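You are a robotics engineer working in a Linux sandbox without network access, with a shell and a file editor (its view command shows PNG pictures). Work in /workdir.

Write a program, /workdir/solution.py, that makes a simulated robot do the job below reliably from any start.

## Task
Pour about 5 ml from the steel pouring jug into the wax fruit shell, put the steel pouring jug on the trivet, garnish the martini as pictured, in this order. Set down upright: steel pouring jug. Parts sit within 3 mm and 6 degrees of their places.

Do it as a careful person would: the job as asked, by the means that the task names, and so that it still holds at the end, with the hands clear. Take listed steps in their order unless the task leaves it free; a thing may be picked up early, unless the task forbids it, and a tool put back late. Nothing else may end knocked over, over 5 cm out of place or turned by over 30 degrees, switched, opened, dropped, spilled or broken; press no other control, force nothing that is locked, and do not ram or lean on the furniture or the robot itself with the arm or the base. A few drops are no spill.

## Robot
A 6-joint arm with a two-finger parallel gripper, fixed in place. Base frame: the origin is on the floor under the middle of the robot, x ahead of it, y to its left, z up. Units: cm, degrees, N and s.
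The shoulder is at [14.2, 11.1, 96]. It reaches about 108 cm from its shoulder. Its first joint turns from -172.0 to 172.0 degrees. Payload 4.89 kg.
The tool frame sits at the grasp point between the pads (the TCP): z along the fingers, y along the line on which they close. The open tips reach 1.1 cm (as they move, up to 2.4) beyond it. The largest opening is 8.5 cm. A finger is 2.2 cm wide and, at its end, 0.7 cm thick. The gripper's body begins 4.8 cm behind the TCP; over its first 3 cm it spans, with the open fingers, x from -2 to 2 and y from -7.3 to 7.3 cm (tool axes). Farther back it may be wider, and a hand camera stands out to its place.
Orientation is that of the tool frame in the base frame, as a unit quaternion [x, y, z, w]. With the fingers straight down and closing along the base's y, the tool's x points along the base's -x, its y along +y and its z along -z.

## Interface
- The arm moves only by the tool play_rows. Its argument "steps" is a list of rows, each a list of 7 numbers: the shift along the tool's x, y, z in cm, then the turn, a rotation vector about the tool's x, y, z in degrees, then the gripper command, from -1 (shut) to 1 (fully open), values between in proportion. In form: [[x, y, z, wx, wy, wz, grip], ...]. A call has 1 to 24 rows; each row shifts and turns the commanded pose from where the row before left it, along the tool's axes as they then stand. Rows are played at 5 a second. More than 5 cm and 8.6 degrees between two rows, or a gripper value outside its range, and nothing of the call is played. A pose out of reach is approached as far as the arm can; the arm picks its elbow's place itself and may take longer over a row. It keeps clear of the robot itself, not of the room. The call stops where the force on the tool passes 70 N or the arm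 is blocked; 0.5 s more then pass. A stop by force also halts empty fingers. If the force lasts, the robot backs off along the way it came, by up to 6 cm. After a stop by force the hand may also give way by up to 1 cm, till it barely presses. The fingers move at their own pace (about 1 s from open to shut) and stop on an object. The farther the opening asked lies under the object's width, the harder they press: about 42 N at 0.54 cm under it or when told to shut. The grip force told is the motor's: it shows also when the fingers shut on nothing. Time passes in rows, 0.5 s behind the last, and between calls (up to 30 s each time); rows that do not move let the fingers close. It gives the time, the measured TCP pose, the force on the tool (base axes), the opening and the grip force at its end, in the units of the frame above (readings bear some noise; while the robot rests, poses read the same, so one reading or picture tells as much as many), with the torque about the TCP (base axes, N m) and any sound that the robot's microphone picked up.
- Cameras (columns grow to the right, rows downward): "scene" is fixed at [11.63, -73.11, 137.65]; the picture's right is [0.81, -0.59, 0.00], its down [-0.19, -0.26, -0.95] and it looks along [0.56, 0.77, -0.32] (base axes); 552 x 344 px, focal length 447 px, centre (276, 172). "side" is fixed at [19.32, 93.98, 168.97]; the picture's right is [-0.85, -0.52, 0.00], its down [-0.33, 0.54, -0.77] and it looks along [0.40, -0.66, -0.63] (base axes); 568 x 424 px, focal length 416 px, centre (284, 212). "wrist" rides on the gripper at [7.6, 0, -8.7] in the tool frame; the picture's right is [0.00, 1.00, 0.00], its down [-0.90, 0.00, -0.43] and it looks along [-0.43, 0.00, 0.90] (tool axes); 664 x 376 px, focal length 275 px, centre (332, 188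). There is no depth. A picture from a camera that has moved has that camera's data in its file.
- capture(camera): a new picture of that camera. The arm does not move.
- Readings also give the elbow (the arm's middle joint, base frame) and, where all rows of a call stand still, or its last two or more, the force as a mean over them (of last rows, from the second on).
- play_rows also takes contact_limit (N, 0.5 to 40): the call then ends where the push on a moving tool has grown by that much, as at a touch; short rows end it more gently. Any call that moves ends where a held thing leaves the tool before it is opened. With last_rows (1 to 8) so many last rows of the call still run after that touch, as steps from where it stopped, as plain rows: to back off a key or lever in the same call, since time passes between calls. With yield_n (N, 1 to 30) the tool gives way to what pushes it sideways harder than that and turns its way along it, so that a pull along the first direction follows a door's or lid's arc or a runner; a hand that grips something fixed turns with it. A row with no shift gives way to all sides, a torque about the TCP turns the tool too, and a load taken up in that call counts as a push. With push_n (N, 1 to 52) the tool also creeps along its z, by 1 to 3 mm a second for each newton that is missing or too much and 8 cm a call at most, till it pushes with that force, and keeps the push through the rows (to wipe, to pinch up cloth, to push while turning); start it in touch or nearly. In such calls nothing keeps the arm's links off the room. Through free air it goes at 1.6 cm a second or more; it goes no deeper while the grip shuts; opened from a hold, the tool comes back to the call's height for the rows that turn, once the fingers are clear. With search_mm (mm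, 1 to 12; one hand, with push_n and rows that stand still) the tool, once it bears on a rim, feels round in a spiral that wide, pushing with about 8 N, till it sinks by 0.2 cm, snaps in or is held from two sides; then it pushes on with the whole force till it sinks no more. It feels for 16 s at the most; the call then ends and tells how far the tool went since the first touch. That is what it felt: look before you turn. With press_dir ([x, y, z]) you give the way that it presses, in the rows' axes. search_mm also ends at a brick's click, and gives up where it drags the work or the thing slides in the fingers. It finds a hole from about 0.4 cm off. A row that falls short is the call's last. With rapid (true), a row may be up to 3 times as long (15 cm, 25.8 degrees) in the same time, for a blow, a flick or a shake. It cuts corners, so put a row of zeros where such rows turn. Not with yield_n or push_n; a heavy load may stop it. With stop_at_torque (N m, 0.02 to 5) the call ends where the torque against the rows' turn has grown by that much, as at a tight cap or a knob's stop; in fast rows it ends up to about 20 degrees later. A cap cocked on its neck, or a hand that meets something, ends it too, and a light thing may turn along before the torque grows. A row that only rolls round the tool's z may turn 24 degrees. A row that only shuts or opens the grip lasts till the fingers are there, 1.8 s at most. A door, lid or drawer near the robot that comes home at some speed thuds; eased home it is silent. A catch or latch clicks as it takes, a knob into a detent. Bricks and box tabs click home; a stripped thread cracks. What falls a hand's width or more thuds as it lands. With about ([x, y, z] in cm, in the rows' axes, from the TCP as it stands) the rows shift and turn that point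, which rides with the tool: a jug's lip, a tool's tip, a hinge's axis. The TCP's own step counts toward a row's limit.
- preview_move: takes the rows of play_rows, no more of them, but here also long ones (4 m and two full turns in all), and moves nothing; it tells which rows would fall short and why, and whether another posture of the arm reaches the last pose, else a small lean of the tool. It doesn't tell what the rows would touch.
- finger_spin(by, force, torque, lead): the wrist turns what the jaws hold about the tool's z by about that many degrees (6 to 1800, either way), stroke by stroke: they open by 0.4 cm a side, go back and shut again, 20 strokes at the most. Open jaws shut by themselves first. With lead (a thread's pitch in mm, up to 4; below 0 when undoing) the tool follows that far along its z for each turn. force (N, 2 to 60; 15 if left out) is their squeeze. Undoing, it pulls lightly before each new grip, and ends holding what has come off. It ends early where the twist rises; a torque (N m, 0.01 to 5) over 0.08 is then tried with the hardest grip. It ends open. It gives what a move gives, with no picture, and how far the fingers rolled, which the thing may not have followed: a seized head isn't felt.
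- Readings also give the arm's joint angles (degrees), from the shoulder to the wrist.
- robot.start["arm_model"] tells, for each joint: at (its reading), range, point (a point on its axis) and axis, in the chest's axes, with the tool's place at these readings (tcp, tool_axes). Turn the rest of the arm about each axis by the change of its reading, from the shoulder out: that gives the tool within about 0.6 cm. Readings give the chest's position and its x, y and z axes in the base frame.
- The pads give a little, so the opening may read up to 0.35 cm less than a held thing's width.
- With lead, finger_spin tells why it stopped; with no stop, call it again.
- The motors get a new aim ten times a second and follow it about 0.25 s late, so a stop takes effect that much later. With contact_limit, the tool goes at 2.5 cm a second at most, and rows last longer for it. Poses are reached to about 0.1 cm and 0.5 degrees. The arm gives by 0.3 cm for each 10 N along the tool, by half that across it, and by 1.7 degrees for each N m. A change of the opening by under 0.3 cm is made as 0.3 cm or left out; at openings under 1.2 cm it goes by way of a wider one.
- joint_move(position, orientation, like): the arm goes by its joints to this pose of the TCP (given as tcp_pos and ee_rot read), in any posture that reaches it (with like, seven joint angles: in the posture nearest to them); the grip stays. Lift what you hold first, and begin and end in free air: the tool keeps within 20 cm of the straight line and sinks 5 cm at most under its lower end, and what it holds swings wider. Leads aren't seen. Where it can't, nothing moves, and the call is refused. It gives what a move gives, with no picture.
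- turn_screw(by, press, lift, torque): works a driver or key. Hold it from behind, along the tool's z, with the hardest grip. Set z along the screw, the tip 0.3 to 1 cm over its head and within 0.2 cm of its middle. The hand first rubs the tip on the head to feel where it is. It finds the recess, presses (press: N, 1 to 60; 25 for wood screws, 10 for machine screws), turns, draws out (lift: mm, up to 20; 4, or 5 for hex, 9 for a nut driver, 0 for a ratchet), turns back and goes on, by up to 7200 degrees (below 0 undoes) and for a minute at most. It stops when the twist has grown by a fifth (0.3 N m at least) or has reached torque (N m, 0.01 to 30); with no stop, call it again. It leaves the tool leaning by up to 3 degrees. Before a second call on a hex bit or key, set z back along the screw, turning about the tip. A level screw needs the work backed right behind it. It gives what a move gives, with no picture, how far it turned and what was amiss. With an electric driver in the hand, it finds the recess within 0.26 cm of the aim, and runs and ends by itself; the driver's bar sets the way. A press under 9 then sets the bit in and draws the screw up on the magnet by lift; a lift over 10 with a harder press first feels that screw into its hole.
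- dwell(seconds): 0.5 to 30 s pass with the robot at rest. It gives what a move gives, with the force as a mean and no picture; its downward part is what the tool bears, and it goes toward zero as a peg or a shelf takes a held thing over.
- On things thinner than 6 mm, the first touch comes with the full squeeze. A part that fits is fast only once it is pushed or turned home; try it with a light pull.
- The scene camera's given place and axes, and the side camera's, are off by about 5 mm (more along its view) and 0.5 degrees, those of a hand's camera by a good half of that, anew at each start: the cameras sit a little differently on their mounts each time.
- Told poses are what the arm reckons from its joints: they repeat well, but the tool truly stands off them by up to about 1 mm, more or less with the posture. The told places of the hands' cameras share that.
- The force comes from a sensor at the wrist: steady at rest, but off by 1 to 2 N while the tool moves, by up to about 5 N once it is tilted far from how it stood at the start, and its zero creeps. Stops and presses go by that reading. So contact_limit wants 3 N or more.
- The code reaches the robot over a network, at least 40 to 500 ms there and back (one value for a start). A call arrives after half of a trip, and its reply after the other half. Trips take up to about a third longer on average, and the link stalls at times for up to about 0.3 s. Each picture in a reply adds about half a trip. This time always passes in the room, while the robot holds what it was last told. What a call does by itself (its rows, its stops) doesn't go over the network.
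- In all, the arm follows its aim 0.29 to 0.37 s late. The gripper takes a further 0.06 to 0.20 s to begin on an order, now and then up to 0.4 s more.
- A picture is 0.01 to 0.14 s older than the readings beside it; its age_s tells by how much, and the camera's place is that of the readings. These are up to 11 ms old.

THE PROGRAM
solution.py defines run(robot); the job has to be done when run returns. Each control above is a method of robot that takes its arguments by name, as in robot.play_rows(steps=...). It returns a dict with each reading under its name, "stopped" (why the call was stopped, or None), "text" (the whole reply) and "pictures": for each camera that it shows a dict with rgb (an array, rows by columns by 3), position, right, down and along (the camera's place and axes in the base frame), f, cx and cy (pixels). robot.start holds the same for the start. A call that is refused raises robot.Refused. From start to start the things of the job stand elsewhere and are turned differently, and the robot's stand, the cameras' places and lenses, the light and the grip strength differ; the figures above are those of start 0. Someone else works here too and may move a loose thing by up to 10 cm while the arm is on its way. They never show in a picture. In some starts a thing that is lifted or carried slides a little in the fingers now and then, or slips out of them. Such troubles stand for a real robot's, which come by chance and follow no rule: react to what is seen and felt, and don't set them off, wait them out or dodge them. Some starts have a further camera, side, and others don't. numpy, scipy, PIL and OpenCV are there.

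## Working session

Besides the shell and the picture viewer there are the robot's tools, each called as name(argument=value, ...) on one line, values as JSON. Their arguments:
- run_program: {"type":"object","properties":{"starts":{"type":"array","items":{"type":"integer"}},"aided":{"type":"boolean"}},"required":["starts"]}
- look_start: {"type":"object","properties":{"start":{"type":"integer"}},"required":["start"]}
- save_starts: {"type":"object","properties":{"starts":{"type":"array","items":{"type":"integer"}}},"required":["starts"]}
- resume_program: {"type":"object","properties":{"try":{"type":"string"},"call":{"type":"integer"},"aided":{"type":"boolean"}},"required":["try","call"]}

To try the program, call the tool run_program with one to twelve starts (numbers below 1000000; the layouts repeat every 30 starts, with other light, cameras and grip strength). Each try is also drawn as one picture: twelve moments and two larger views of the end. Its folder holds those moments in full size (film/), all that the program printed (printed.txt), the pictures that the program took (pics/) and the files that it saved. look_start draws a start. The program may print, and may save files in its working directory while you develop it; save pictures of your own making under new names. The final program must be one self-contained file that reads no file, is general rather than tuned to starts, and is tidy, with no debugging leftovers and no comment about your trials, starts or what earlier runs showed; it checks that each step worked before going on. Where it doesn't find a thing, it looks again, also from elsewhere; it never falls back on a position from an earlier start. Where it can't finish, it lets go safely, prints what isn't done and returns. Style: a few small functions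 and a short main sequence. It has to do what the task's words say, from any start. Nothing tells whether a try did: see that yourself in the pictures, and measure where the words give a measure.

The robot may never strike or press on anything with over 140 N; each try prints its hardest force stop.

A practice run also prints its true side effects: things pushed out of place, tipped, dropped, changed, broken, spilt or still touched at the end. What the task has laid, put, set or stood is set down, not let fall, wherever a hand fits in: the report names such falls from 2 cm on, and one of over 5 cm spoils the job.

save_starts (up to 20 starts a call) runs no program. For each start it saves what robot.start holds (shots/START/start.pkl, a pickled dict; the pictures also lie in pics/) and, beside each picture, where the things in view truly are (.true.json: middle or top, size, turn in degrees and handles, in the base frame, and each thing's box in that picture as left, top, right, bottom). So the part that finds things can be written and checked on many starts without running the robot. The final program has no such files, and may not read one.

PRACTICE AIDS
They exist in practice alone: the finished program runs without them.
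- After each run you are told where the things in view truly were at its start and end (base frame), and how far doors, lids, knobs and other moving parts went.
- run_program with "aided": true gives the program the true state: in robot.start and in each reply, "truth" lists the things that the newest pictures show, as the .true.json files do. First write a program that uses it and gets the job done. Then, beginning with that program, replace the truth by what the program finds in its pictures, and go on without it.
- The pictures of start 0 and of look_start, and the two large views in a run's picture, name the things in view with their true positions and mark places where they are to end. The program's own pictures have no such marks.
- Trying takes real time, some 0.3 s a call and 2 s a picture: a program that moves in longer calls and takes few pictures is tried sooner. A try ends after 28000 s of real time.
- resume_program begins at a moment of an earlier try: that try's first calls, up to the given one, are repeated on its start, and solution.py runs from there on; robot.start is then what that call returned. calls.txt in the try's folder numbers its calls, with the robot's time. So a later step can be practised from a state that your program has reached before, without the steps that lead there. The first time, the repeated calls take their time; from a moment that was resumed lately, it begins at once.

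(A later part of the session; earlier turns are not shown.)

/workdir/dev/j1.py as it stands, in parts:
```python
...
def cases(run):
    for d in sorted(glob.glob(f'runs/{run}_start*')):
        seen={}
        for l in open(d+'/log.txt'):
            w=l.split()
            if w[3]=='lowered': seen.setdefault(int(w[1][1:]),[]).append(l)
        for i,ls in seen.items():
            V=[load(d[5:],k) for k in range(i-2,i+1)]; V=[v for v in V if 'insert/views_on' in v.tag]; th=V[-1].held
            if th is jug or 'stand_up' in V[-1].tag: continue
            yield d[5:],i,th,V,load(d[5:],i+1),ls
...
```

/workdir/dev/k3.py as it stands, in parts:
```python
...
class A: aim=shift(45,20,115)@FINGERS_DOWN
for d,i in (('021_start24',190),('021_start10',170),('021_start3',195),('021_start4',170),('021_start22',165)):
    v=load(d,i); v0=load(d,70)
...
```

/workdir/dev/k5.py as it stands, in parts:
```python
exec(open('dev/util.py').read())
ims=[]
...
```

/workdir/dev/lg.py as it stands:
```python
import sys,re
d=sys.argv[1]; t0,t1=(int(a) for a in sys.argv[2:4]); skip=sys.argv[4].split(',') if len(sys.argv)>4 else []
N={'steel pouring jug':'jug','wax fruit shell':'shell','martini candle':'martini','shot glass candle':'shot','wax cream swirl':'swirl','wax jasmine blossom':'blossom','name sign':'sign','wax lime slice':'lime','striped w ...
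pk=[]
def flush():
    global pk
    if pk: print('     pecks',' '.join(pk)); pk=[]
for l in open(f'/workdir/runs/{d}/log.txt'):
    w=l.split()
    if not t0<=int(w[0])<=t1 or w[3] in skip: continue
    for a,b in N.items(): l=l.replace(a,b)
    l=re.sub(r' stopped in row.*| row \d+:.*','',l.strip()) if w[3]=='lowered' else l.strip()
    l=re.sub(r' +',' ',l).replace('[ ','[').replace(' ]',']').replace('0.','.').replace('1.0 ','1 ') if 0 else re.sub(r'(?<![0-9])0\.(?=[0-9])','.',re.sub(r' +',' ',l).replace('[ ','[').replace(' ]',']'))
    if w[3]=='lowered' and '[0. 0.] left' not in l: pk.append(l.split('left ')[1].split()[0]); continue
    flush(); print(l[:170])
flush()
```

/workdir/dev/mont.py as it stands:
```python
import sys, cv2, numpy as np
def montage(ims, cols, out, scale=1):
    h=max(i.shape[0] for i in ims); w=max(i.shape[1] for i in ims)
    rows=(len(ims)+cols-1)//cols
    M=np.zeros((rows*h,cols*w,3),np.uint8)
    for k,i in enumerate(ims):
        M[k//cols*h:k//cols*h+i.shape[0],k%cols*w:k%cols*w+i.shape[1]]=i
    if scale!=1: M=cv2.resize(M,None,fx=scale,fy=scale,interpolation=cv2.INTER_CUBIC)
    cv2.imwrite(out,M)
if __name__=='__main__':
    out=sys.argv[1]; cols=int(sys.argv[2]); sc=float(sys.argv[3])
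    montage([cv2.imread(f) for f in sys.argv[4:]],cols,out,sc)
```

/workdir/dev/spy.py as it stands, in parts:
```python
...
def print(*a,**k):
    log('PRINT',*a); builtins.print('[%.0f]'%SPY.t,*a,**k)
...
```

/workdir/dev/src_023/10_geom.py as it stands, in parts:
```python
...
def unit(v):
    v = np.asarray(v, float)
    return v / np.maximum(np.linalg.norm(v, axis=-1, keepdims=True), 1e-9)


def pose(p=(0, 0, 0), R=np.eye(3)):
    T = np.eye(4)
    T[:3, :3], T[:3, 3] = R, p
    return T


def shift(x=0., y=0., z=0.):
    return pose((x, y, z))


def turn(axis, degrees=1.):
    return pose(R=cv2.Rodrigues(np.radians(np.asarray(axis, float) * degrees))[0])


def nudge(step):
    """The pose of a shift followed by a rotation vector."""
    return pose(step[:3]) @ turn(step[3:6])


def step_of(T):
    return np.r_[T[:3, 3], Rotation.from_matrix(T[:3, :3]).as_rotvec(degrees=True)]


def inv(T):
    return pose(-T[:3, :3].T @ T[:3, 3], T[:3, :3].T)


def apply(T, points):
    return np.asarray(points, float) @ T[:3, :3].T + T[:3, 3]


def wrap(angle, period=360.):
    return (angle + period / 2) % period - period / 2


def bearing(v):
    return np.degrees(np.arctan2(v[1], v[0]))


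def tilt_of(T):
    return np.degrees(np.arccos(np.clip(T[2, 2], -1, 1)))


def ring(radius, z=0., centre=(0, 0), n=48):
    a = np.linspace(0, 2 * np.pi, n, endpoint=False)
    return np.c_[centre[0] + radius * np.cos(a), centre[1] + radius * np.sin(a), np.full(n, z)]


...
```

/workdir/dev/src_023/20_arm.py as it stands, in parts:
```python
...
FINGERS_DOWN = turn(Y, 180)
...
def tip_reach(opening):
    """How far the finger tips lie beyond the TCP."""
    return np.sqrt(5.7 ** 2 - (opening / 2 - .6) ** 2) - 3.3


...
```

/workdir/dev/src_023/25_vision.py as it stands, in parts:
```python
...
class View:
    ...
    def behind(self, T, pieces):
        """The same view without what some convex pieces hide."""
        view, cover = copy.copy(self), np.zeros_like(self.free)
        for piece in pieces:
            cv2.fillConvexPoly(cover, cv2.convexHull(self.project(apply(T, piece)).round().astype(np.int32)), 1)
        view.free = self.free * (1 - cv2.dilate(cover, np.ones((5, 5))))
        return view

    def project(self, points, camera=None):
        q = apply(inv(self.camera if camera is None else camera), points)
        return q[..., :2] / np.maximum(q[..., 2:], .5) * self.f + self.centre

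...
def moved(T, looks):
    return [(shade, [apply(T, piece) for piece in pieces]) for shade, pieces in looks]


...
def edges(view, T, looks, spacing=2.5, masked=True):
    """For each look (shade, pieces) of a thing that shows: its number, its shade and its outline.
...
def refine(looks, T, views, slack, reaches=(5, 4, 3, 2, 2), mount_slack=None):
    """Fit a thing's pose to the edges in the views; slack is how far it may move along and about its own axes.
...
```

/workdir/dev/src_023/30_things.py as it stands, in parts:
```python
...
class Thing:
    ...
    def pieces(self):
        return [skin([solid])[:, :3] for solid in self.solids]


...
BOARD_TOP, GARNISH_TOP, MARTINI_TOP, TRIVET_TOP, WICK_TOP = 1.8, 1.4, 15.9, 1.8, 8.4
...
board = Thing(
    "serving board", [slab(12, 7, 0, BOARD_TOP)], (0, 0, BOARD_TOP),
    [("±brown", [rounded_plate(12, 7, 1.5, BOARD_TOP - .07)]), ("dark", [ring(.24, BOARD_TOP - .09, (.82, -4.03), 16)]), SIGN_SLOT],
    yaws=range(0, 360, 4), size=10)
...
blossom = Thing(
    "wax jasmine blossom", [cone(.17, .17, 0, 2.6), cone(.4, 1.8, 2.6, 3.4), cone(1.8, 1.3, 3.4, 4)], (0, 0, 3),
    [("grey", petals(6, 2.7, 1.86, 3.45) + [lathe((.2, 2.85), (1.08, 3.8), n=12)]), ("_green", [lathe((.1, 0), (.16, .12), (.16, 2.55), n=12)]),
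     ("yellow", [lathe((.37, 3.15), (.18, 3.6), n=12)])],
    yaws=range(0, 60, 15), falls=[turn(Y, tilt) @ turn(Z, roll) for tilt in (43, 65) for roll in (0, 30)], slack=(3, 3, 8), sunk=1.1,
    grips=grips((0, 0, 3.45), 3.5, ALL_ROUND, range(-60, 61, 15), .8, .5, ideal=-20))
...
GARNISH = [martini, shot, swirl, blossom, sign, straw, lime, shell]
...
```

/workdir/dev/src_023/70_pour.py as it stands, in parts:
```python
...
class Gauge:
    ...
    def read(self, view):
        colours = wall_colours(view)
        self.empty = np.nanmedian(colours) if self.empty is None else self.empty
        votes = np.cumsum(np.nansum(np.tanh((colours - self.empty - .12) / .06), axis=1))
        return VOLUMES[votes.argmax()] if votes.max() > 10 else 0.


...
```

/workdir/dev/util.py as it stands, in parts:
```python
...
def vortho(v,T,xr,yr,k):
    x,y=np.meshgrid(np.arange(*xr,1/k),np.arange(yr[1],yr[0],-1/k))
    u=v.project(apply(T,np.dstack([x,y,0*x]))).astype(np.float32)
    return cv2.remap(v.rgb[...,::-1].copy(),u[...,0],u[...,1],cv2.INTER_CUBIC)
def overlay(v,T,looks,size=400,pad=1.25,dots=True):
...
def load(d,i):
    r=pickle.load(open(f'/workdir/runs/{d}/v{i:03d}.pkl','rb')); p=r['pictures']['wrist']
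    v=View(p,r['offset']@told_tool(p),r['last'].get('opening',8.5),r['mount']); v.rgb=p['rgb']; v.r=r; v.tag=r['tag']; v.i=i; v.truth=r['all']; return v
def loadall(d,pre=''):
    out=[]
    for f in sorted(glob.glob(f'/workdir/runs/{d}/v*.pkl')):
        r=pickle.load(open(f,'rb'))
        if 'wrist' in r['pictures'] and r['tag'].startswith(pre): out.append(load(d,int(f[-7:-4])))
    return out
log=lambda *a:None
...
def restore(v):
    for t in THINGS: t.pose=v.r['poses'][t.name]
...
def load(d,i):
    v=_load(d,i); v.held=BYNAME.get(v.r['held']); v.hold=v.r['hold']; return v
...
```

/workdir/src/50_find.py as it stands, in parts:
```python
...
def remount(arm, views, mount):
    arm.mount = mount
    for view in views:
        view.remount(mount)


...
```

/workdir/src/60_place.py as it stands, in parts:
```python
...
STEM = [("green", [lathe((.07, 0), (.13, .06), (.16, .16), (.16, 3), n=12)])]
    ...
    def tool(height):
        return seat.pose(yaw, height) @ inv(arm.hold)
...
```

View /workdir/runs/023_start59/film.png

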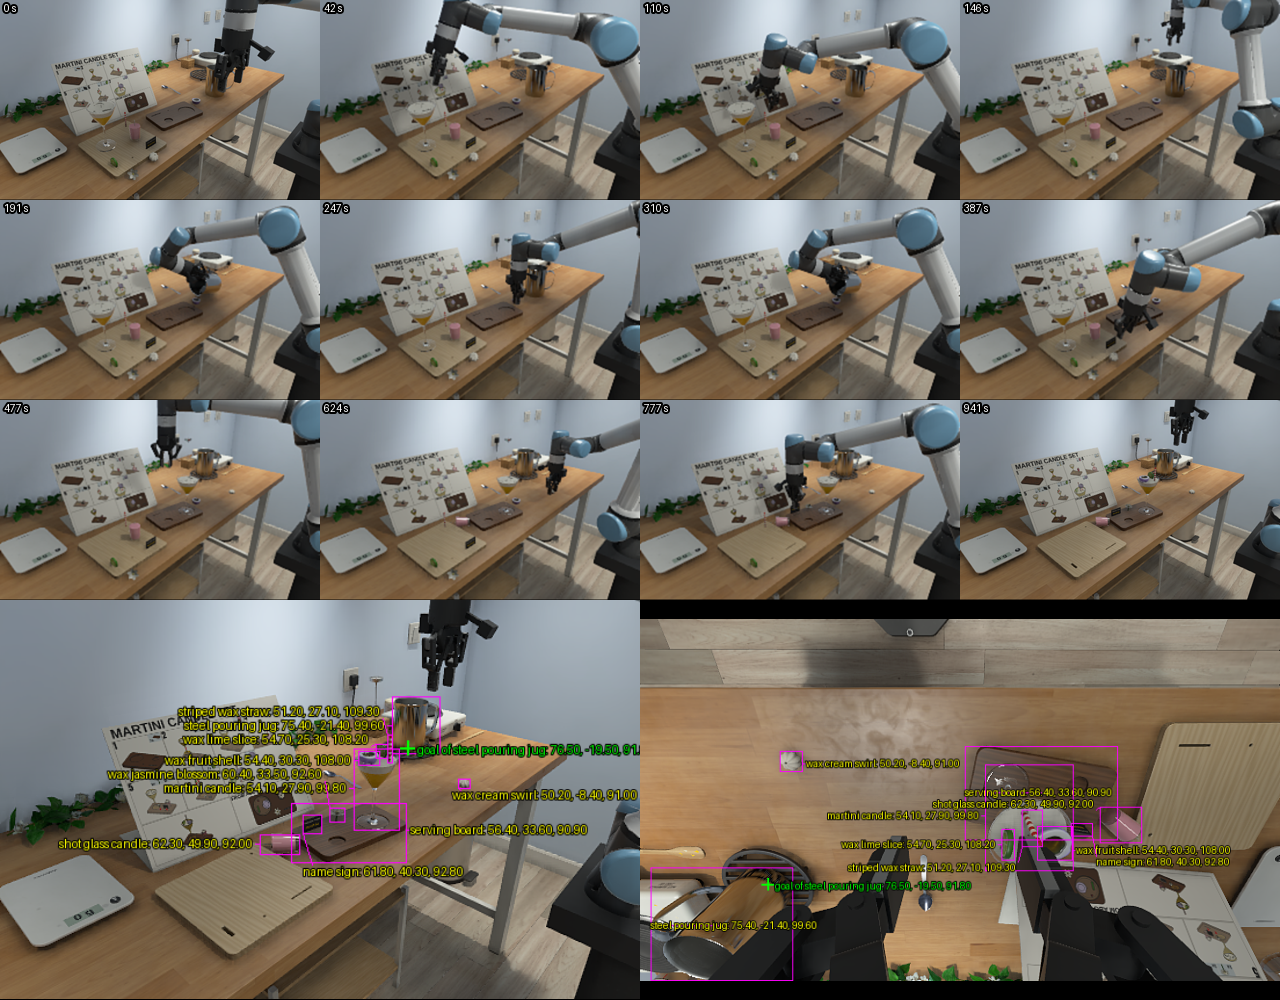

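```bash
cd /workdir && for s in 34 36 41 42 46 48 49 51 53 55 58 59; do echo "== $s $(python dev/lg.py 023_start$s 0 2000 | grep ' seated ' | cut -d' ' -f4- | sed 's/seated //' | tr '\n' ';')"; done; for s in 46 59 58; do echo == $s; python dev/lg.py 023_start$s 150 345 note,steered,lifted,heel,inspect,refit,gripped | cut -d' ' -f1,2,4- | cut -c1-120 | awk '/ lip /{printf "%s | ",$0; next} {print}'; done
```

```text
== 34 jug [-.05 .04 0.] .00 -.03;martini [.05 .16 0.] .00 -154.45;martini [-0. .28 0.] .00 -.92;shot [-.08 .05 -0.] .14 -6.88;swirl [.05 .23 0.] .15 2.08;blossom [.09 .04 -0.] .49 -.55;sign [-.09 .24 -0.] 1.75 -5.06;straw [.08 .01 -0.] .42 6.96;lime [-.03 .02 -0.] .64 3.60;shell [-.25 -.03 0.] .00 2.54;
== 36 jug [.04 .09 0.] .00 -2.32;martini [-.09 .25 0.] .00 2.31;shot [.02 .09 -0.] .19 3.51;swirl [-.06 .04 -0.] .22 1.60;blossom [-.02 .06 -0.] .84 .71;sign [.05 -.2 -.01] 5.31 .67;straw [.05 -.02 -0.] .20 .81;lime [.01 .07 -0.] .07 -2.10;shell [.01 -.14 0.] .00 124.17;
== 41 jug [-.1 -.11 0.] .00 .31;martini [.19 .21 0.] .00 -3.99;martini [.16 .26 0.] .00 -1.00;shot [.12 .07 -0.] .35 4.69;swirl [-.01 -.08 -0.] .33 2.54;blossom [-.15 .12 -0.] 3.17 -.19;sign [.15 .14 -0.] 2.36 .05;straw [-.09 -0. -0.] .18 5.29;lime [-.06 .02 -0.] .61 3.59;shell [.07 -.02 0.] .00 5.06;
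== 42 jug [.03 -.05 -0.] .00 -.53;martini [.13 .22 0.] .00 .62;shot [.01 .06 -0.] .01 2.19;swirl [-.02 .11 -0.] .04 .07;blossom [-.11 .26 -.01] 3.58 .82;sign [-.02 .23 -0.] 2.98 3.20;straw [.02 -.04 -0.] .50 1.44;lime [.04 -.03 -0.] .41 1.58;shell [-.13 -.01 -0.] .00 -161.21;
== 46 jug [.17 -.06 0.] .00 -1.80;martini [-.17 .22 0.] .00 -1.72;shot [.05 .06 -0.] .15 -5.82;swirl [.17 .16 0.] .19 -.53;blossom [-.03 .06 -0.] .35 -.17;sign [-.07 -0. -0.] 1.64 -.90;straw [.04 .01 -0.] .21 -4.63;lime [.02 .03 -0.] .58 -2.59;shell [.15 -.07 0.] .00 -.71;
== 48 jug [.01 -.07 -0.] .00 .43;martini [-.01 .06 0.] .00 6.19;martini [.04 .16 0.] .00 -.96;shot [.1 -.02 -0.] .37 .83;swirl [-.06 -.16 -0.] .33 -2.90;blossom [-.04 .03 -0.] 1.47 -14.10;sign [-.06 .2 -0.] 1.86 -5.32;straw [.05 .03 -0.] .24 .58;lime [-.04 .11 -0.] .95 -.28;shell [.01 .08 -0.] .00 -85.87;
== 49 jug [-.04 -.02 0.] .00 -.12;martini [-.12 .23 0.] .00 6.60;martini [-.08 .18 0.] .00 -1.77;shot [.09 .01 -0.] .31 6.75;swirl [.02 .05 -0.] .19 -2.72;blossom [.01 -.04 -0.] 1.84 .89;sign [.13 -.05 -0.] .27 1.23;straw [.05 .01 -0.] .30 7.47;lime [-.03 .08 -0.] .24 -1.24;shell [.11 .06 0.] .00 2.15;
== 51 jug [-0. .01 0.] .00 -1.26;martini [.07 .05 0.] .00 3.11;shot [.1 .04 -0.] .23 -3.24;swirl [-.08 -.1 -0.] .24 -.56;blossom [.11 .01 -0.] 1.07 .19;sign [-.02 -.04 -0.] .47 .54;straw [.04 -.05 -0.] .07 -7.24;lime [.02 .13 -0.] 1.10 -2.56;shell [-.04 .1 0.] .00 22.93;
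== 53 jug [-.05 -.04 0.] .00 -.44;martini [-.08 .23 -0.] .00 -2.21;shot [.16 -.1 -0.] .39 -2.76;swirl [.17 -.02 -0.] .44 -6.46;blossom [-.14 .27 -.01] 5.37 -.25;sign [-.02 -.18 -.02] 6.99 .21;straw [.04 .02 -0.] .06 -2.76;lime [.14 .08 -0.] .84 -.88;shell [.08 -.06 -0.] .00 105.75;
== 55 jug [1. .09 0.] .00 -1.68;martini [-.06 .3 0.] .00 -1.21;shot [-.11 -.04 -0.] .44 -.42;swirl [.21 .02 -0.] .43 2.59;blossom [-.14 .03 -0.] 1.47 .27;sign [-.06 -.04 -0.] 2.22 -.72;straw [-.06 .02 -0.] .63 2.24;lime [-.1 .04 -0.] .10 -.65;shell [.05 .2 0.] .00 2.50;
== 58 jug [.11 -.02 0.] .00 -2.64;martini [-.13 .14 0.] .00 2.32;shot [.04 -.02 -0.] .13 -1.01;swirl [-.08 .2 -0.] .18 -5.81;blossom [-.09 .23 -.02] 7.15 1.94;sign [-.08 -.09 -0.] 3.02 -.95;straw [.05 -.06 -0.] .65 -3.39;lime [-.05 .01 -0.] .47 .51;shell [.41 -.11 0.] .00 158.96;
== 59 jug [-.08 -.05 0.] .00 -.57;martini [.03 .12 0.] .00 .87;blossom [-.21 0. -.01] 5.22 -1.12;sign [.05 -.1 -.01] 3.67 2.92;straw [0. -.01 -0.] .37 -6.74;lime [.11 .13 -0.] .26 -.99;shell [.05 -.07 -0.] .00 -144.08;
== 46
151 v39 hold jug .79 [.02 -.17 -.1 -1.05 1.63 1.53]
158 v40 lip .36 [.1 .01 -0.] -.16 | 160 v41 lip .47 [-.14 .07 -.06] -.10 | 163 v42 lip .47 [.03 .01 -.01] -.12 | 163 v42 nod 78.50 .00
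167 v43 lip .47 [-.03 -0. 0.] -.12 | 167 v43 nod 78.90 .00
170 v44 lip .48 [0. 0. -0.] -.13 | 170 v44 nod 79.30 .00
174 v45 lip .44 [.01 -0. 0.] -.12 | 174 v45 nod 79.70 .00
177 v46 lip .46 [-.02 -.01 0.] -.14 | 177 v46 nod 80.10 .00
180 v47 lip .33 [.09 -.05 .04] -.04 | 180 v47 nod 80.50 .00
184 v48 lip .28 [-.16 -.07 .06] -.03 | 191 v48 PRINT the jug has slid in the fingers
192 v49 hold jug .73 [.01 -.06 .04 .04 2.42 -.8]
241 v62 hold jug .66 [.02 -.04 .07 .26 -.03 .98]
245 v63 hold jug .79 [.03 -.16 -.12 -.34 1.01 .15]
252 v64 lip .48 [.1 .05 -.02] -.07 | 254 v65 lip .55 [-.06 .05 -.04] -.12 | 258 v66 lip .55 [-.02 .01 -.01] -.14 | 258 v66 nod 78.50 .00
261 v67 lip .56 [.03 0. -0.] -.11 | 261 v67 nod 78.90 .00
264 v68 lip .55 [-.02 0. -0.] -.08 | 264 v68 nod 79.30 .00
268 v69 lip .53 [.03 -0. 0.] -.07 | 268 v69 nod 79.70 .00
271 v70 lip .47 [-.03 -0. 0.] -.07 | 271 v70 nod 80.10 .00
274 v71 lip .42 [-.03 -.01 0.] -.09 | 274 v71 nod 80.50 .00
278 v72 lip .52 [.09 .01 -.01] -.06 | 278 v72 nod 80.90 .00
281 v73 lip .45 [.01 -0. 0.] -.05 | 281 v73 nod 81.30 .00
284 v74 lip .48 [.05 -.01 .01] -.02 | 284 v74 nod 81.70 .00
288 v75 lip .42 [-.07 -.01 .01] .00 | 288 v75 nod 82.10 .00
291 v76 lip .35 [-.16 -.08 .07] -.01 | 291 v76 nod 82.50 .00
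295 v77 lip .48 [-.11 -.06 .06] .09 | 295 v77 nod 82.90 .00
298 v78 lip .45 [0. -.01 .01] .15 | 298 v78 nod 83.30 .00
301 v79 lip .51 [-.04 -.01 .01] .12 | 301 v79 nod 83.70 .00
305 v80 lip .46 [.01 .01 -.01] .12 | 305 v80 nod 84.10 .07
308 v81 lip .47 [-0. -0. 0.] .11 | 308 v81 nod 84.31 .19
312 v82 lip .52 [.01 0. -0.] .13 | 312 v82 nod 84.52 .22
315 v83 lip .48 [0. .01 -.01] .11 | 315 v83 nod 84.72 1.52
318 v84 lip .49 [.01 -0. 0.] .12 | 318 v84 nod 84.85 2.76
322 v85 lip .46 [-0. 0. -0.] .11 | 322 v85 nod 84.98 3.15
325 v86 lip .44 [.03 .01 -.01] .11 | 325 v86 nod 85.22 4.41
328 v87 lip .48 [-.01 -.01 .01] .11 | 328 v87 nod 85.34 6.13
329 v88 lip .46 [-0. -0. 0.] .11 | 337 v88 STEP park_jug
337 v89 hold jug .50 [-.2 .11 -.01 .12 1.2 -1.24] .64 [0. .12 -.23 .39 2.69 -.69]
== 59
174 v44 hold jug .60 [.04 -.06 .2 .34 -.71 .45]
182 v45 hold jug .68 [-.09 -.17 -.21 -.33 1.47 -.34]
189 v46 lip .55 [-0. .11 -.05] -.16 | 191 v47 lip .51 [.05 .06 -.03] -.13 | 194 v48 lip .51 [.02 0. 0.] -.12 | 194 v48 nod 78.50 .00
198 v49 lip .48 [-.03 -.01 0.] -.13 | 198 v49 nod 78.90 .00
201 v50 lip .47 [-.05 -.02 0.] -.12 | 201 v50 nod 79.30 .00
204 v51 lip .49 [-.04 -.02 .01] -.11 | 204 v51 nod 79.70 .00
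207 v52 lip .31 [-.15 -.17 .09] .04 | 214 v52 PRINT the jug has slid in the fingers
215 v53 hold jug .59 [-.07 -.04 -.03 .64 4.19 -1.04] .64 [.11 -.11 .01 .63 3.52 -1.14]
271 v66 hold jug .58 [-.02 -.06 .18 .48 -.69 .73]
279 v67 hold jug .54 [-.07 -.08 -.04 -.39 1.87 -.74]
286 v68 lip .54 [-0. .07 -.03] -.25 | 288 v69 lip .55 [.05 .04 -.02] -.24 | 291 v70 lip .54 [-.02 -.01 0.] -.22 | 291 v70 nod 78.50 .00
294 v71 lip .51 [.03 .01 -0.] -.22 | 294 v71 nod 78.90 .00
298 v72 lip .51 [-.01 -0. -0.] -.23 | 298 v72 nod 79.30 .00
301 v73 lip .52 [.02 .01 -0.] -.22 | 301 v73 nod 79.70 .00
304 v74 lip .52 [-.01 -.01 0.] -.21 | 304 v74 nod 80.10 .00
307 v75 lip .49 [-.06 -.03 .01] -.22 | 307 v75 nod 80.50 .00
310 v76 lip .50 [-.02 -.01 0.] -.24 | 310 v76 nod 80.90 .00
314 v77 lip .49 [.01 0. -0.] -.25 | 314 v77 nod 81.30 .00
317 v78 lip .50 [-.04 -.03 .01] -.24 | 317 v78 nod 81.70 .00
320 v79 lip .52 [.01 .01 -0.] -.25 | 320 v79 nod 82.10 .13
323 v80 lip .53 [-.01 -0. -0.] -.26 | 323 v80 nod 82.31 1.00
327 v81 lip .50 [0. 0. -0.] -.25 | 327 v81 nod 82.40 1.94
330 v82 lip .49 [-.01 -0. 0.] -.27 | 330 v82 nod 82.49 2.96
333 v83 lip .52 [.01 0. 0.] -.25 | 333 v83 nod 82.60 3.56
336 v84 lip .52 [-.01 0. -0.] -.25 | 336 v84 nod 82.66 3.87
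340 v85 lip .54 [.16 .09 -.03] -.25 | 340 v85 nod 82.89 5.89
340 v86 lip .47 [-.17 -.09 .03] -.24 | == 58
162 v38 hold jug .71 [-.03 -.26 -.11 .01 -.35 -.22]
172 v39 hold jug .71 [-.03 -.02 -.1 .31 1.34 .45]
179 v40 lip .62 [-.11 .11 -.08] .06 | 186 v40 PRINT the shell is not where it was
186 v41 hold jug .69 [-.17 -.05 .11 .47 3.2 -1.58]
230 v50 sweep shell [.79 56. 2.08 92.] [.14 76.56 -3.39 92.]
260 v60 hold jug .68 [-.01 -.27 -.09 .13 -.25 -.15]
271 v61 hold jug .71 [-.05 -.02 -.1 .21 1.37 .19]
278 v62 lip .60 [-.05 .21 -.1] .03 | 280 v63 lip .58 [-.07 -.04 -.01] -.03 | 284 v64 lip .58 [.01 .01 -0.] -.03 | 284 v64 nod 78.50 .00
287 v65 lip .57 [-.01 -0. -0.] -.03 | 287 v65 nod 78.90 .00
291 v66 lip .57 [.01 .01 0.] -.04 | 291 v66 nod 79.30 .00
294 v67 lip .59 [.04 .01 .01] -.01 | 294 v67 nod 79.70 .00
298 v68 lip .53 [-0. -0. 0.] .00 | 298 v68 nod 80.10 .00
301 v69 lip .50 [-.01 -.01 -0.] -.00 | 301 v69 nod 80.50 .00
305 v70 lip .52 [.01 .01 -0.] -.01 | 305 v70 nod 80.90 .00
308 v71 lip .52 [-.01 -.01 0.] -.01 | 308 v71 nod 81.30 .00
312 v72 lip .49 [-.01 -.01 0.] -.01 | 312 v72 nod 81.70 .00
315 v73 lip .52 [-.02 -.01 -0.] -.03 | 315 v73 nod 82.10 .00
319 v74 lip .54 [-.02 -.02 0.] -.03 | 319 v74 nod 82.50 .16
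322 v75 lip .51 [.04 .03 -0.] -.02 | 322 v75 nod 82.72 1.14
326 v76 lip .46 [-.1 -.09 .02] -.03 | 326 v76 nod 82.81 1.60
329 v77 lip .52 [.11 .1 -.03] -.03 | 329 v77 nod 82.86 2.57
333 v78 lip .42 [-.12 -.14 .05] .01 | 333 v78 nod 82.96 3.66
336 v79 lip .47 [-.01 -0. -0.] -.00 | 336 v79 nod 83.07 4.86
336 v80 lip .48 [-.03 -.03 .01] .00 | 344 v80 STEP park_jug
345 v81 hold jug .71 [-.11 .04 -.06 .05 3.5 -.55]
```

```bash
cd /workdir && ls runs/023_start59 | grep -v pkl; cat > dev/ev.py <<'E'
exec(open('dev/util.py').read())
for run in sys.argv[1:]:
  for d in sorted(glob.glob(f'runs/{run}_start*')):
    r=pickle.load(open(sorted(glob.glob(d+'/v*.pkl'))[-1],'rb'))['all']; out=d.split('start')[1]+':'
    P=lambda th: pose(r[th.name]['centre'])@turn(Z,r[th.name]['yaw'])
    for th in GARNISH:
        D=inv(P(th.seat.base))@P(th); e=(D-th.seat.mouth)[:2,3]
        out+=' %s %5.2f %5.2f t%d'%(th.name.replace('wax ','')[:4],*e,r[th.name]['tilt'])+(' y%d'%wrap(bearing(D[:,0]),180) if th in(martini,sign,lime) else '')+' |'
    print(out)
E
python dev/ev.py 023; grep -h " nod " runs/02[13]_start*/log.txt | awk '{if($5<p){print ""}; p=$5; if($6>0)printf "%.2f:%s ",$5,$6}'
```

```text
calls.txt
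film
film.png
log.txt
pics
printed.txt
solution.py
34: mart  0.12  0.19 t0 y0 | shot  0.05 -0.05 t0 | crea -0.14 -0.02 t0 | jasm  0.04  0.02 t0 | name  0.05 -0.05 t0 y0 | stri -0.02  0.06 t0 | lime -0.03  0.08 t1 y0 | frui  0.07 -0.03 t1 |
36: mart -0.03  0.24 t0 y2 | shot  0.00  0.08 t0 | crea -0.00 -0.10 t0 | jasm  0.06  0.04 t0 | name  0.11  0.04 t0 y1 | stri -0.05 -0.04 t0 | lime -0.00 -0.09 t0 y0 | frui  0.09 -0.21 t2 |
41: mart  0.02  0.13 t0 y1 | shot  0.00 -0.06 t0 | crea  0.08  0.05 t0 | jasm -0.17 -0.02 t4 | name -0.01 -0.08 t0 y0 | stri  0.01  0.01 t0 | lime  0.05  0.08 t0 y-1 | frui  0.11 -0.11 t0 |
42: mart  0.05  0.19 t0 y0 | shot -0.00  0.01 t0 | crea -0.08 -0.06 t0 | jasm -0.08  0.15 t5 | name -0.06  0.15 t5 y0 | stri -0.00  0.06 t0 | lime  0.03  0.11 t0 y-1 | frui -0.10  0.08 t0 |
46: mart -0.06  0.17 t0 y-2 | shot  0.01 -0.02 t0 | crea -0.08 -0.11 t0 | jasm  0.02  0.01 t0 | name  0.04  0.02 t0 y0 | stri  0.04  0.03 t0 | lime -0.05 -0.01 t0 y0 | frui  0.15 -0.01 t0 |
48: mart -0.04  0.28 t0 y-2 | shot  0.04 -0.04 t0 | crea  0.07 -0.07 t0 | jasm -0.05 -0.01 t0 | name -0.06 -0.03 t0 y0 | stri -0.09  0.05 t0 | lime -0.09 -0.11 t0 y2 | frui -0.15  0.17 t1 |
49: mart -0.10  0.27 t0 y-2 | shot -0.03  0.05 t0 | crea  0.00  0.00 t0 | jasm -0.02 -0.00 t0 | name  0.06 -0.02 t0 y0 | stri -0.04 -0.06 t0 | lime  0.06 -0.20 t0 y2 | frui  0.13 -0.00 t0 |
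51: mart -0.05  0.06 t0 y3 | shot  0.00  0.01 t0 | crea -0.10  0.01 t0 | jasm  0.05 -0.08 t0 | name  0.11  0.08 t0 y0 | stri  0.05 -0.05 t0 | lime  0.04 -0.10 t0 y1 | frui  0.13 -0.00 t0 |
53: mart -0.10  0.26 t0 y-2 | shot  0.00  0.01 t0 | crea -0.08 -0.06 t0 | jasm -0.11  0.19 t5 | name -0.06 -0.05 t0 y0 | stri -0.01 -0.01 t0 | lime -0.05  0.06 t0 y0 | frui  0.07 -0.00 t1 |
55: mart  0.03  0.29 t0 y-1 | shot -0.01  0.05 t0 | crea -0.08 -0.05 t0 | jasm  0.06 -0.04 t0 | name  0.09  0.08 t0 y0 | stri  0.06  0.06 t0 | lime  0.00  0.08 t0 y-1 | frui -0.02  0.03 t0 |
58: mart -0.08  0.21 t0 y2 | shot -0.05  0.10 t0 | crea  0.07 -0.07 t0 | jasm -0.09  0.22 t6 | name  0.02  0.06 t0 y0 | stri -0.01 -0.01 t0 | lime -0.08 -0.02 t0 y0 | frui -0.10 -0.06 t0 |
59: mart -0.01  0.28 t0 y1 | shot 11.08 -5.98 t86 | crea -22.57 55.10 t0 | jasm -0.22  0.07 t6 | name  0.03  0.04 t0 y0 | stri -0.04 -0.06 t0 | lime  0.03  0.00 t0 y2 | frui  0.02  0.08 t0 |
83.70:0.07 83.91:0.22 84.12:0.38 84.34:0.93 84.39:1.52 84.45:2.86 84.59:3.15 84.82:4.19 84.92:5.42 
82.10:0.16 82.32:0.22 82.52:0.22 82.72:0.68 82.77:0.86 82.99:1.60 83.06:2.39 83.14:2.76 83.38:3.46 83.45:5.31 
81.30:0.80 81.38:1.44 81.44:2.67 81.57:3.05 81.81:3.66 81.87:4.41 81.94:5.31 
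81.70:0.22 81.92:1.44 82.04:2.76 82.18:3.87 82.29:4.63 
83.70:0.19 83.92:0.74 83.97:1.44 84.04:1.60 84.26:2.67 84.37:3.15 84.42:3.66 84.47:4.52 
83.30:0.09 83.51:0.74 83.57:2.03 83.70:3.05 83.81:3.56 83.86:3.87 84.09:4.63 
83.30:0.52 83.35:1.14 83.41:1.85 83.49:3.05 83.61:3.66 83.67:4.09 83.71:5.08 
89.30:0.22 89.52:0.86 89.59:1.29 89.63:1.29 89.83:2.57 89.96:2.86 90.19:3.35 
78.50:3.66 78.70:3.66 78.90:3.66 79.10:3.66 79.30:3.66 79.50:3.56 79.69:3.66 79.90:3.66 80.10:3.66 80.30:3.56 80.49:3.66 80.70:3.56 80.89:3.56 81.09:3.56 81.29:3.56 81.49:3.56 81.69:3.56 81.89:3.56 82.09:3.56 82.29:3.56 82.49:3.56 82.69:3.56 82.89:3.56 83.09:3.56 83.29:3.56 83.49:3.56 83.69:3.77 83.91:4.52 
84.10:0.47 84.15:1.77 84.28:3.15 84.42:3.87 84.49:5.08 
82.50:0.13 82.71:1.29 82.83:1.85 82.89:2.67 82.97:3.87 83.09:4.86 
82.90:0.09 83.11:0.93 83.19:1.85 83.29:2.96 83.40:3.35 83.64:4.41 83.74:5.77 
82.10:0.07 82.31:0.13 82.51:0.68 82.57:1.36 82.64:2.12 82.71:3.05 82.81:3.46 82.85:4.41 82.94:4.86 
82.50:0.13 82.71:0.26 82.93:0.86 82.99:1.14 83.21:1.85 83.29:2.67 83.37:3.35 83.44:3.98 83.50:4.52 
83.70:0.47 83.75:1.44 83.84:1.52 84.05:2.67 84.17:3.25 84.23:5.08 
82.90:0.80 82.98:1.29 83.03:2.76 83.18:3.25 83.23:3.77 83.28:4.52 
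83.30:0.22 83.52:1.14 83.61:1.68 83.67:2.67 83.77:3.35 83.84:3.87 83.89:4.09 84.11:4.52 

84.10:0.07 84.31:0.19 84.52:0.22 84.72:1.52 84.85:2.76 84.98:3.15 85.22:4.41 85.34:6.13 
85.70:0.93 85.79:1.44 85.84:2.21 85.92:3.05 86.01:3.25 86.23:3.87 86.29:3.35 86.44:4.30 86.53:4.52 
82.90:0.47 82.95:0.93 82.99:1.68 83.07:2.96 83.20:3.35 83.44:4.09 83.51:5.08 
83.30:1.60 83.46:2.57 83.56:3.35 83.64:4.74 
82.10:0.05 82.31:0.52 82.35:1.36 82.44:2.03 82.50:2.86 82.59:3.56 82.66:4.30 82.73:5.08 
82.50:0.07 82.71:0.11 82.91:0.22 83.12:1.00 83.20:2.03 83.30:2.76 83.38:2.96 83.60:3.56 83.66:4.30 83.73:5.20 
82.50:0.16 82.72:1.14 82.81:1.60 82.86:2.57 82.96:3.66 83.07:4.86 

82.10:0.13 82.31:1.00 82.40:1.94 82.49:2.96 82.60:3.56 82.66:3.87 82.89:5.89 
```

```bash
cd /workdir && cat > dev/b9.py <<'E'
exec(open('dev/util.py').read())
ims=[]
for d in ('023_start36','023_start48','023_start49','023_start55'):
    V=[v for v in loadall(d,'calibrate')][-6:]; nx=load(d,V[-1].i+1); restore(nx)
    for v in V: v.remount(nx.mount)
    T=board.pose
    for v in V[::3]:
        im=vortho(v,T@shift(-6,1,BOARD_TOP),(-5,5),(-5,5),45); im=(255*(im/255)**.55).astype(np.uint8)
        for r in (3.9,):
            for p in ring(r,n=60): cv2.circle(im,(int(round((p[0]+5)*45)),int(round((5-p[1])*45))),1,(0,255,0),-1)
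        ims.append(im)
    for z,r in ((BOARD_TOP,3.95),(BOARD_TOP-.15,3.8)):
        s,P=refine([('dark',[ring(r,z,(-6,1),64)])],T,V,[.3,.3,0,0,0,0],(6,5,4,3,2,2)); print(d,z,round(s,2),step_of(inv(T)@P)[:2])
montage(ims,4,'dev/m.png')
E
python dev/b9.py
```

```text
023_start36 1.8 0.73 [-0.039  0.203]
023_start36 1.6500000000000001 0.63 [0.047 0.187]
023_start48 1.8 0.84 [0.068 0.203]
023_start48 1.6500000000000001 0.59 [-0.005  0.267]
023_start49 1.8 0.79 [-0.07   0.202]
023_start49 1.6500000000000001 0.66 [-0.033  0.236]
023_start55 1.8 0.67 [-0.048  0.238]
023_start55 1.6500000000000001 0.59 [0.035 0.178]
```

View /workdir/dev/m.png

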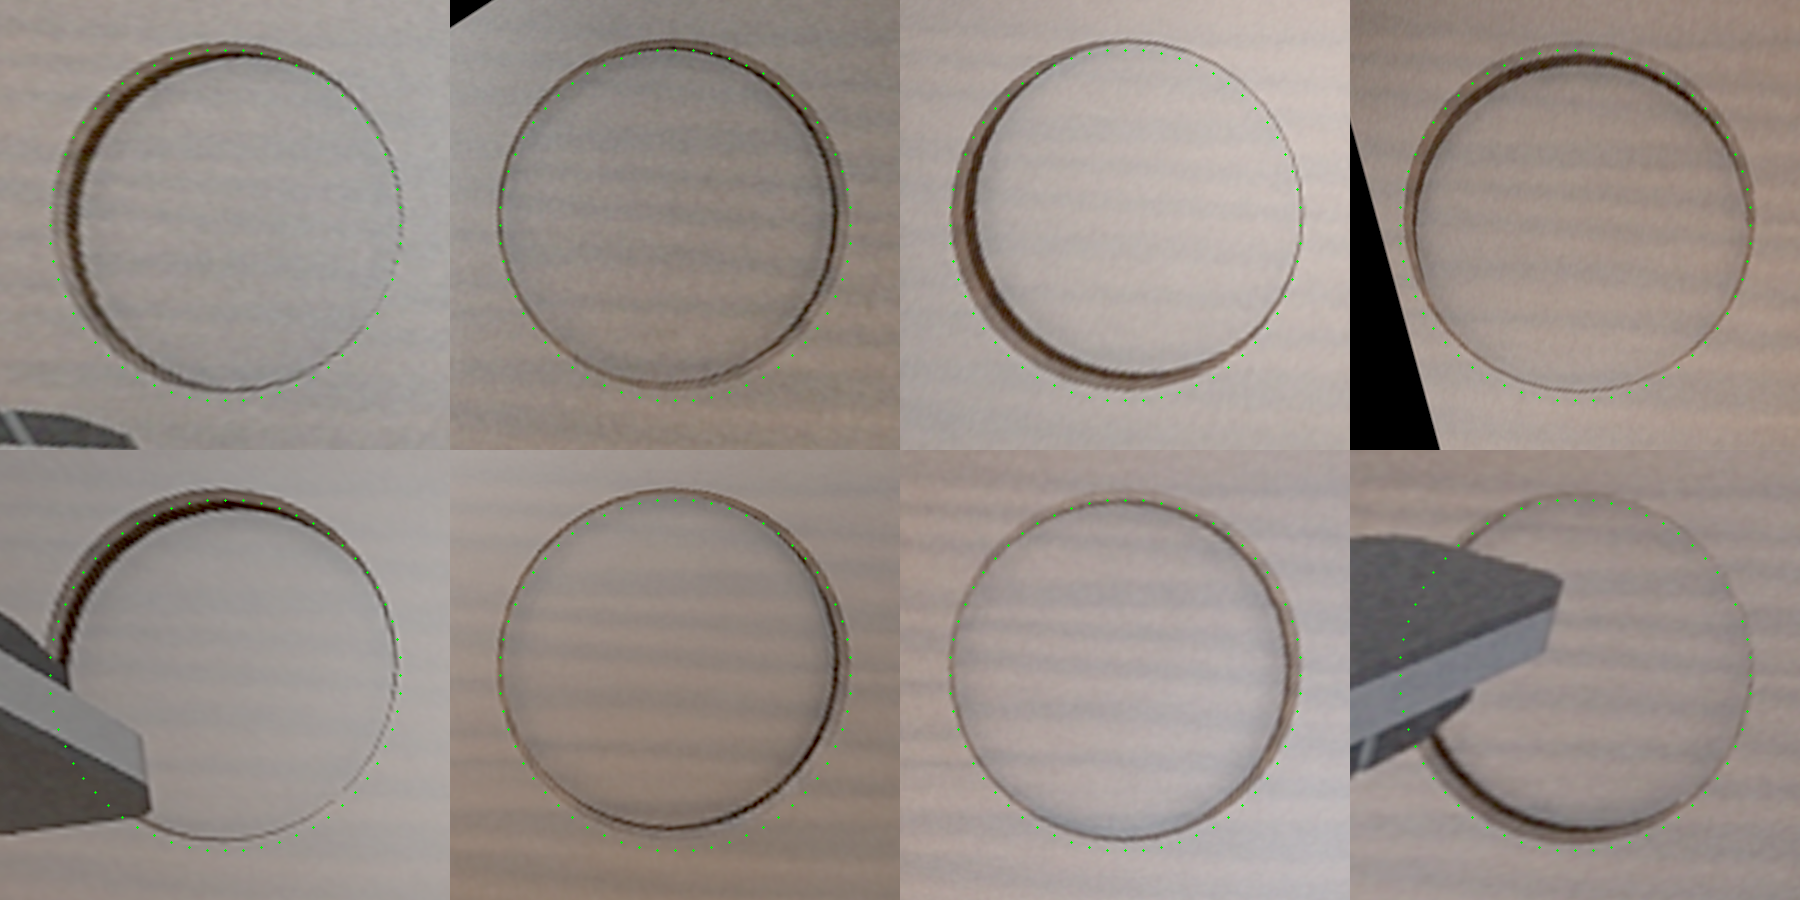

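```bash
cd /workdir && cat > dev/bl.py <<'E'
exec(open('dev/util.py').read())
import re
for d in sorted(glob.glob('runs/02[13]_start*')):
    L=open(d+'/log.txt').read().split('STEP assemble wax jasmine blossom')
    if len(L)<2: continue
    out=d[5:].replace('start','')+':'
    for l in L[1].split('STEP')[0].split('\n')[1:-1]:
        w=l.split(); i=int(w[1][1:])
        t=lambda i: pickle.load(open(f'{d}/v{i:03d}.pkl','rb'))['all'][blossom.name]
        nums=[float(x) for x in re.findall(r'-?\d+\.\d*',' '.join(w[4:]))]
        if w[3]=='plan': g=FINGERS_DOWN@nudge(nums[1:7]); out+=' plan t%d lean%.0f'%(t(i)['tilt'],np.degrees(np.arcsin(g[2,0])))
        if w[3]=='stem': v=load(d[5:],i); out+=' [true %d model %.1f stem %.1f %.1f]'%(t(i)['tilt'],tilt_of(v.tool@v.hold),nums[4],nums[5])
        if w[3]=='lowered': out+=' L%.1f'%nums[2]
        if w[3]=='seated': out+=' => %d (%.1f)'%(t(i)['tilt'],nums[3])
    print(out[:330])
E
python dev/bl.py
```

```text
021_1: plan t0 lean-30 [true 0 model 0.0 stem -0.9 -1.1] L-0.0 => 0 (1.1)
021_10: plan t65 lean-45 [true 4 model 0.0 stem 0.8 -6.2] L0.2 => 3 (3.2)
021_13: plan t0 lean-30 [true 1 model 0.0 stem 0.3 0.1] L-0.0 => 0 (0.6)
021_17: plan t0 lean-30 [true 1 model 0.0 stem 0.1 0.7] L-0.0 => 4 (4.0)
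021_20: plan t0 lean-30 [true 1 model 0.2 stem -2.6 1.2] L-0.0 => 0 (2.1)
021_22: plan t65 lean-30 [true 1 model 0.0 stem 0.0 -0.6] L1.2 [true 2 model 0.0 stem -0.1 -0.3] L1.2 [true 2 model 0.0 stem 0.1 0.3] L1.2 [true 2 model 0.0 stem -0.0 0.0] L1.2 [true 2 model 0.0 stem -0.1 -0.0] L1.2 [true 1 model 0.0 stem -0.0 -0.2] L1.2 [true 2 model 0.0 stem -0.1 -0.3] L1.2 [true 2 model 0.0 stem 0.1 0.1] L1.2
021_24: plan t65 lean-30 [true 1 model 0.0 stem -1.3 -0.1] L-0.0 => 0 (0.2)
021_27: plan t65 lean-30 [true 1 model 0.0 stem -1.3 -1.0] L-0.0 => 0 (0.5)
021_3: plan t43 lean-30 [true 1 model 0.0 stem 0.8 -0.6] L-0.0 => 4 (3.1)
021_4: plan t43 lean-15 [true 0 model 0.0 stem -1.7 -0.7] L-0.0 => 6 (7.1)
021_7: plan t65 lean-30 [true 2 model 0.0 stem 0.7 -1.2] L-0.0 => 4 (3.9)
021_8: plan t0 lean-30 [true 14 model 0.0 stem -11.7 6.5] L0.1 => 3 (2.1)
023_34: plan t43 lean-30 [true 1 model 0.0 stem -0.4 -0.5] L1.0 [true 2 model 0.0 stem 0.5 0.6] L-0.0 => 0 (0.5)
023_36: plan t0 lean-30 [true 0 model 0.0 stem -1.1 -0.0] L0.0 => 0 (0.8)
023_41: plan t0 lean-30 [true 1 model 0.0 stem 1.4 -0.1] L0.0 => 4 (3.2)
023_42: plan t43 lean-45 [true 3 model 0.0 stem -1.6 -2.5] L1.2 [true 5 model 0.0 stem 0.1 0.4] L1.2 [true 5 model 0.0 stem 0.2 0.7] L0.0 => 4 (3.6)
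023_46: plan t43 lean-30 [true 1 model 0.0 stem 0.1 -0.9] L-0.0 => 0 (0.3)
023_48: plan t43 lean-30 [true 1 model 0.0 stem -0.6 -1.0] L0.0 => 0 (1.5)
023_49: plan t0 lean-30 [true 1 model 0.0 stem 1.1 -0.0] L-0.0 => 0 (1.8)
023_51: plan t0 lean-30 [true 2 model 0.0 stem -2.5 -1.6] L-0.0 => 0 (1.1)
023_53: plan t65 lean-30 [true 1 model 0.0 stem -0.6 -0.4] L-0.0 => 5 (5.4)
023_55: plan t43 lean-45 [true 2 model 0.0 stem 1.0 1.2] L0.0 => 0 (1.5)
023_58: plan t65 lean-30 [true 1 model 0.0 stem -0.7 -4.3] L1.2 [true 5 model 0.0 stem 0.2 0.3] L-0.0 => 5 (7.2)
023_59: plan t65 lean-30 [true 2 model 0.0 stem -0.8 -2.9] L1.1 [true 5 model 0.0 stem -0.2 -0.6] L1.2 [true 6 model 0.0 stem 0.1 0.2] L-0.0 => 6 (5.2)
```

```bash
cd /workdir && cat > dev/bl2.py <<'E'
exec(open('dev/util.py').read())
ims=[]
for d in sorted(glob.glob('runs/02[13]_start*')):
    L=open(d+'/log.txt').read().split('STEP assemble wax jasmine blossom')
    if len(L)<2: continue
    l=[l for l in L[1].split('STEP')[0].split('\n')[1:-1] if l.split()[3]=='stem'][0]; i=int(l.split()[1][1:])
    v=load(d[5:],i); restore(v); T=v.tool@v.hold; t=v.truth[blossom.name]
    pivot=shift(z=apply(inv(v.hold),(tip_reach(v.r['last']['opening'])-.6)*Z)[2]); w=v.behind(T,blossom.pieces()[1:])
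    ac=unit(v.tool[:3,1]*[1,1,0]); al=np.cross(ac,Z); out='%s true %2d cam %s'%(d[5:].replace('start',''),t['tilt'],apply(inv(T),v.camera[:3,3])[2].round(1))
    for sl in ([.02,.02,.03,5,5,0],[.02,.02,.08,3,3,0],[.05,.05,.1,2,2,0]):
        s,seen=refine(moved(inv(pivot),STEM),T@pivot,[w],sl,(12,8,5,3,2,2)); S=seen@inv(pivot); e=(S-T)[:3,3]
        out+=' | %.2f al %5.2f ac %5.2f z %5.2f'%(s,e@al,e@ac,e[2])
    print(out)
    if d[5:] in ('023_start58','023_start59','023_start42','021_start22','021_start10','023_start36','023_start48','021_start8'):
        ims.append(overlay(w,T,[('green',[STEM[0][1][0][:36]*[1,1,1],ring(.16,.9,n=12)])],400,2.5,False)); 
        u=v.project(apply(T,np.vstack([STEM[0][1][0][:36],ring(.16,.9,n=12)]))); c=(u.max(0)+u.min(0))/2; k=400/max((u.max(0)-u.min(0)).max()*2.5,40)
        for _,sh,p,n,uv in edges(w,T,STEM,1.5):
            for a in uv: cv2.circle(ims[-1],tuple((200-k*(a-c)).round().astype(int)),1,(0,0,255),-1)
        cv2.putText(ims[-1],d[5:],(5,18),0,.6,(0,255,255),2)
montage(ims,4,'dev/m.png')
E
python dev/bl2.py
```

```text
021_1 true  0 cam 8.2 | 0.65 al  0.08 ac  0.01 z  0.00 | 0.65 al  0.06 ac  0.01 z  0.02 | 0.65 al  0.04 ac  0.01 z  0.03
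021_10 true  4 cam 5.7 | 0.67 al  0.38 ac -0.05 z  0.03 | 0.65 al  0.22 ac -0.05 z  0.08 | 0.54 al  0.10 ac -0.04 z  0.11
021_13 true  1 cam 8.0 | 0.66 al -0.01 ac  0.01 z  0.00 | 0.64 al -0.01 ac  0.01 z  0.00 | 0.64 al -0.00 ac  0.01 z -0.00
021_17 true  1 cam 8.6 | 0.69 al  0.01 ac  0.04 z  0.00 | 0.69 al  0.01 ac  0.04 z  0.00 | 0.69 al  0.01 ac  0.04 z  0.00
021_20 true  1 cam 8.3 | 0.50 al -0.17 ac  0.03 z  0.00 | 0.47 al -0.12 ac  0.03 z -0.03 | 0.54 al -0.07 ac  0.03 z -0.06
021_22 true  1 cam 8.7 | 0.65 al  0.04 ac  0.01 z -0.00 | 0.67 al  0.03 ac  0.01 z  0.00 | 0.67 al  0.02 ac  0.01 z  0.01
021_24 true  1 cam 8.5 | 0.64 al  0.06 ac -0.05 z  0.00 | 0.66 al  0.04 ac -0.05 z  0.01 | 0.68 al  0.02 ac -0.05 z  0.02
021_27 true  1 cam 8.3 | 0.67 al  0.08 ac -0.06 z  0.00 | 0.67 al  0.05 ac -0.06 z  0.02 | 0.69 al  0.03 ac -0.06 z  0.03
021_3 true  1 cam 8.3 | 0.61 al  0.02 ac  0.06 z  0.00 | 0.63 al  0.02 ac  0.06 z  0.01 | 0.57 al  0.00 ac  0.05 z  0.01
021_4 true  0 cam 11.6 | 0.53 al  0.11 ac -0.01 z  0.00 | 0.53 al  0.09 ac -0.01 z  0.02 | 0.53 al  0.07 ac -0.01 z  0.04
021_7 true  2 cam 8.7 | 0.68 al  0.08 ac  0.02 z  0.00 | 0.68 al  0.06 ac  0.02 z  0.02 | 0.66 al  0.04 ac  0.02 z  0.03
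021_8 true 14 cam 8.2 | 0.70 al -0.03 ac  0.82 z  0.10 | 0.70 al  0.02 ac  0.81 z  0.07 | 0.46 al  0.04 ac  0.70 z  0.03
023_34 true  1 cam 8.8 | 0.65 al  0.04 ac  0.00 z  0.00 | 0.65 al  0.02 ac  0.00 z  0.01 | 0.67 al  0.02 ac -0.00 z  0.01
023_36 true  0 cam 8.8 | 0.67 al  0.06 ac  0.02 z  0.00 | 0.67 al  0.05 ac  0.02 z  0.02 | 0.67 al  0.03 ac  0.02 z  0.03
023_41 true  1 cam 8.6 | 0.60 al  0.08 ac -0.01 z  0.00 | 0.59 al  0.06 ac -0.01 z  0.01 | 0.65 al  0.04 ac -0.01 z  0.03
023_42 true  3 cam 5.5 | 0.71 al  0.17 ac -0.05 z  0.01 | 0.71 al  0.08 ac -0.05 z  0.03 | 0.71 al  0.04 ac -0.05 z  0.05
023_46 true  1 cam 9.0 | 0.64 al  0.05 ac  0.02 z  0.00 | 0.67 al  0.04 ac  0.02 z  0.01 | 0.67 al  0.02 ac  0.02 z  0.02
023_48 true  1 cam 8.1 | 0.65 al  0.06 ac -0.02 z  0.00 | 0.67 al  0.04 ac -0.02 z  0.02 | 0.65 al  0.02 ac -0.02 z  0.03
023_49 true  1 cam 8.3 | 0.67 al  0.02 ac  0.06 z  0.00 | 0.67 al  0.01 ac  0.06 z  0.01 | 0.69 al  0.00 ac  0.06 z  0.01
023_51 true  2 cam 8.5 | 0.68 al  0.12 ac  0.12 z  0.01 | 0.68 al  0.09 ac  0.12 z  0.02 | 0.69 al  0.06 ac  0.12 z  0.04
023_53 true  1 cam 8.2 | 0.67 al  0.01 ac -0.03 z  0.00 | 0.67 al  0.01 ac -0.03 z  0.00 | 0.69 al  0.00 ac -0.03 z  0.01
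023_55 true  2 cam 5.5 | 0.68 al -0.09 ac  0.05 z -0.00 | 0.68 al -0.04 ac  0.05 z -0.02 | 0.71 al -0.02 ac  0.04 z -0.02
023_58 true  1 cam 8.7 | 0.64 al  0.26 ac  0.03 z  0.01 | 0.64 al  0.18 ac  0.03 z  0.05 | 0.64 al  0.11 ac  0.03 z  0.09
023_59 true  2 cam 8.5 | 0.67 al  0.18 ac  0.00 z  0.01 | 0.67 al  0.13 ac  0.00 z  0.03 | 0.67 al  0.08 ac -0.00 z  0.06
```

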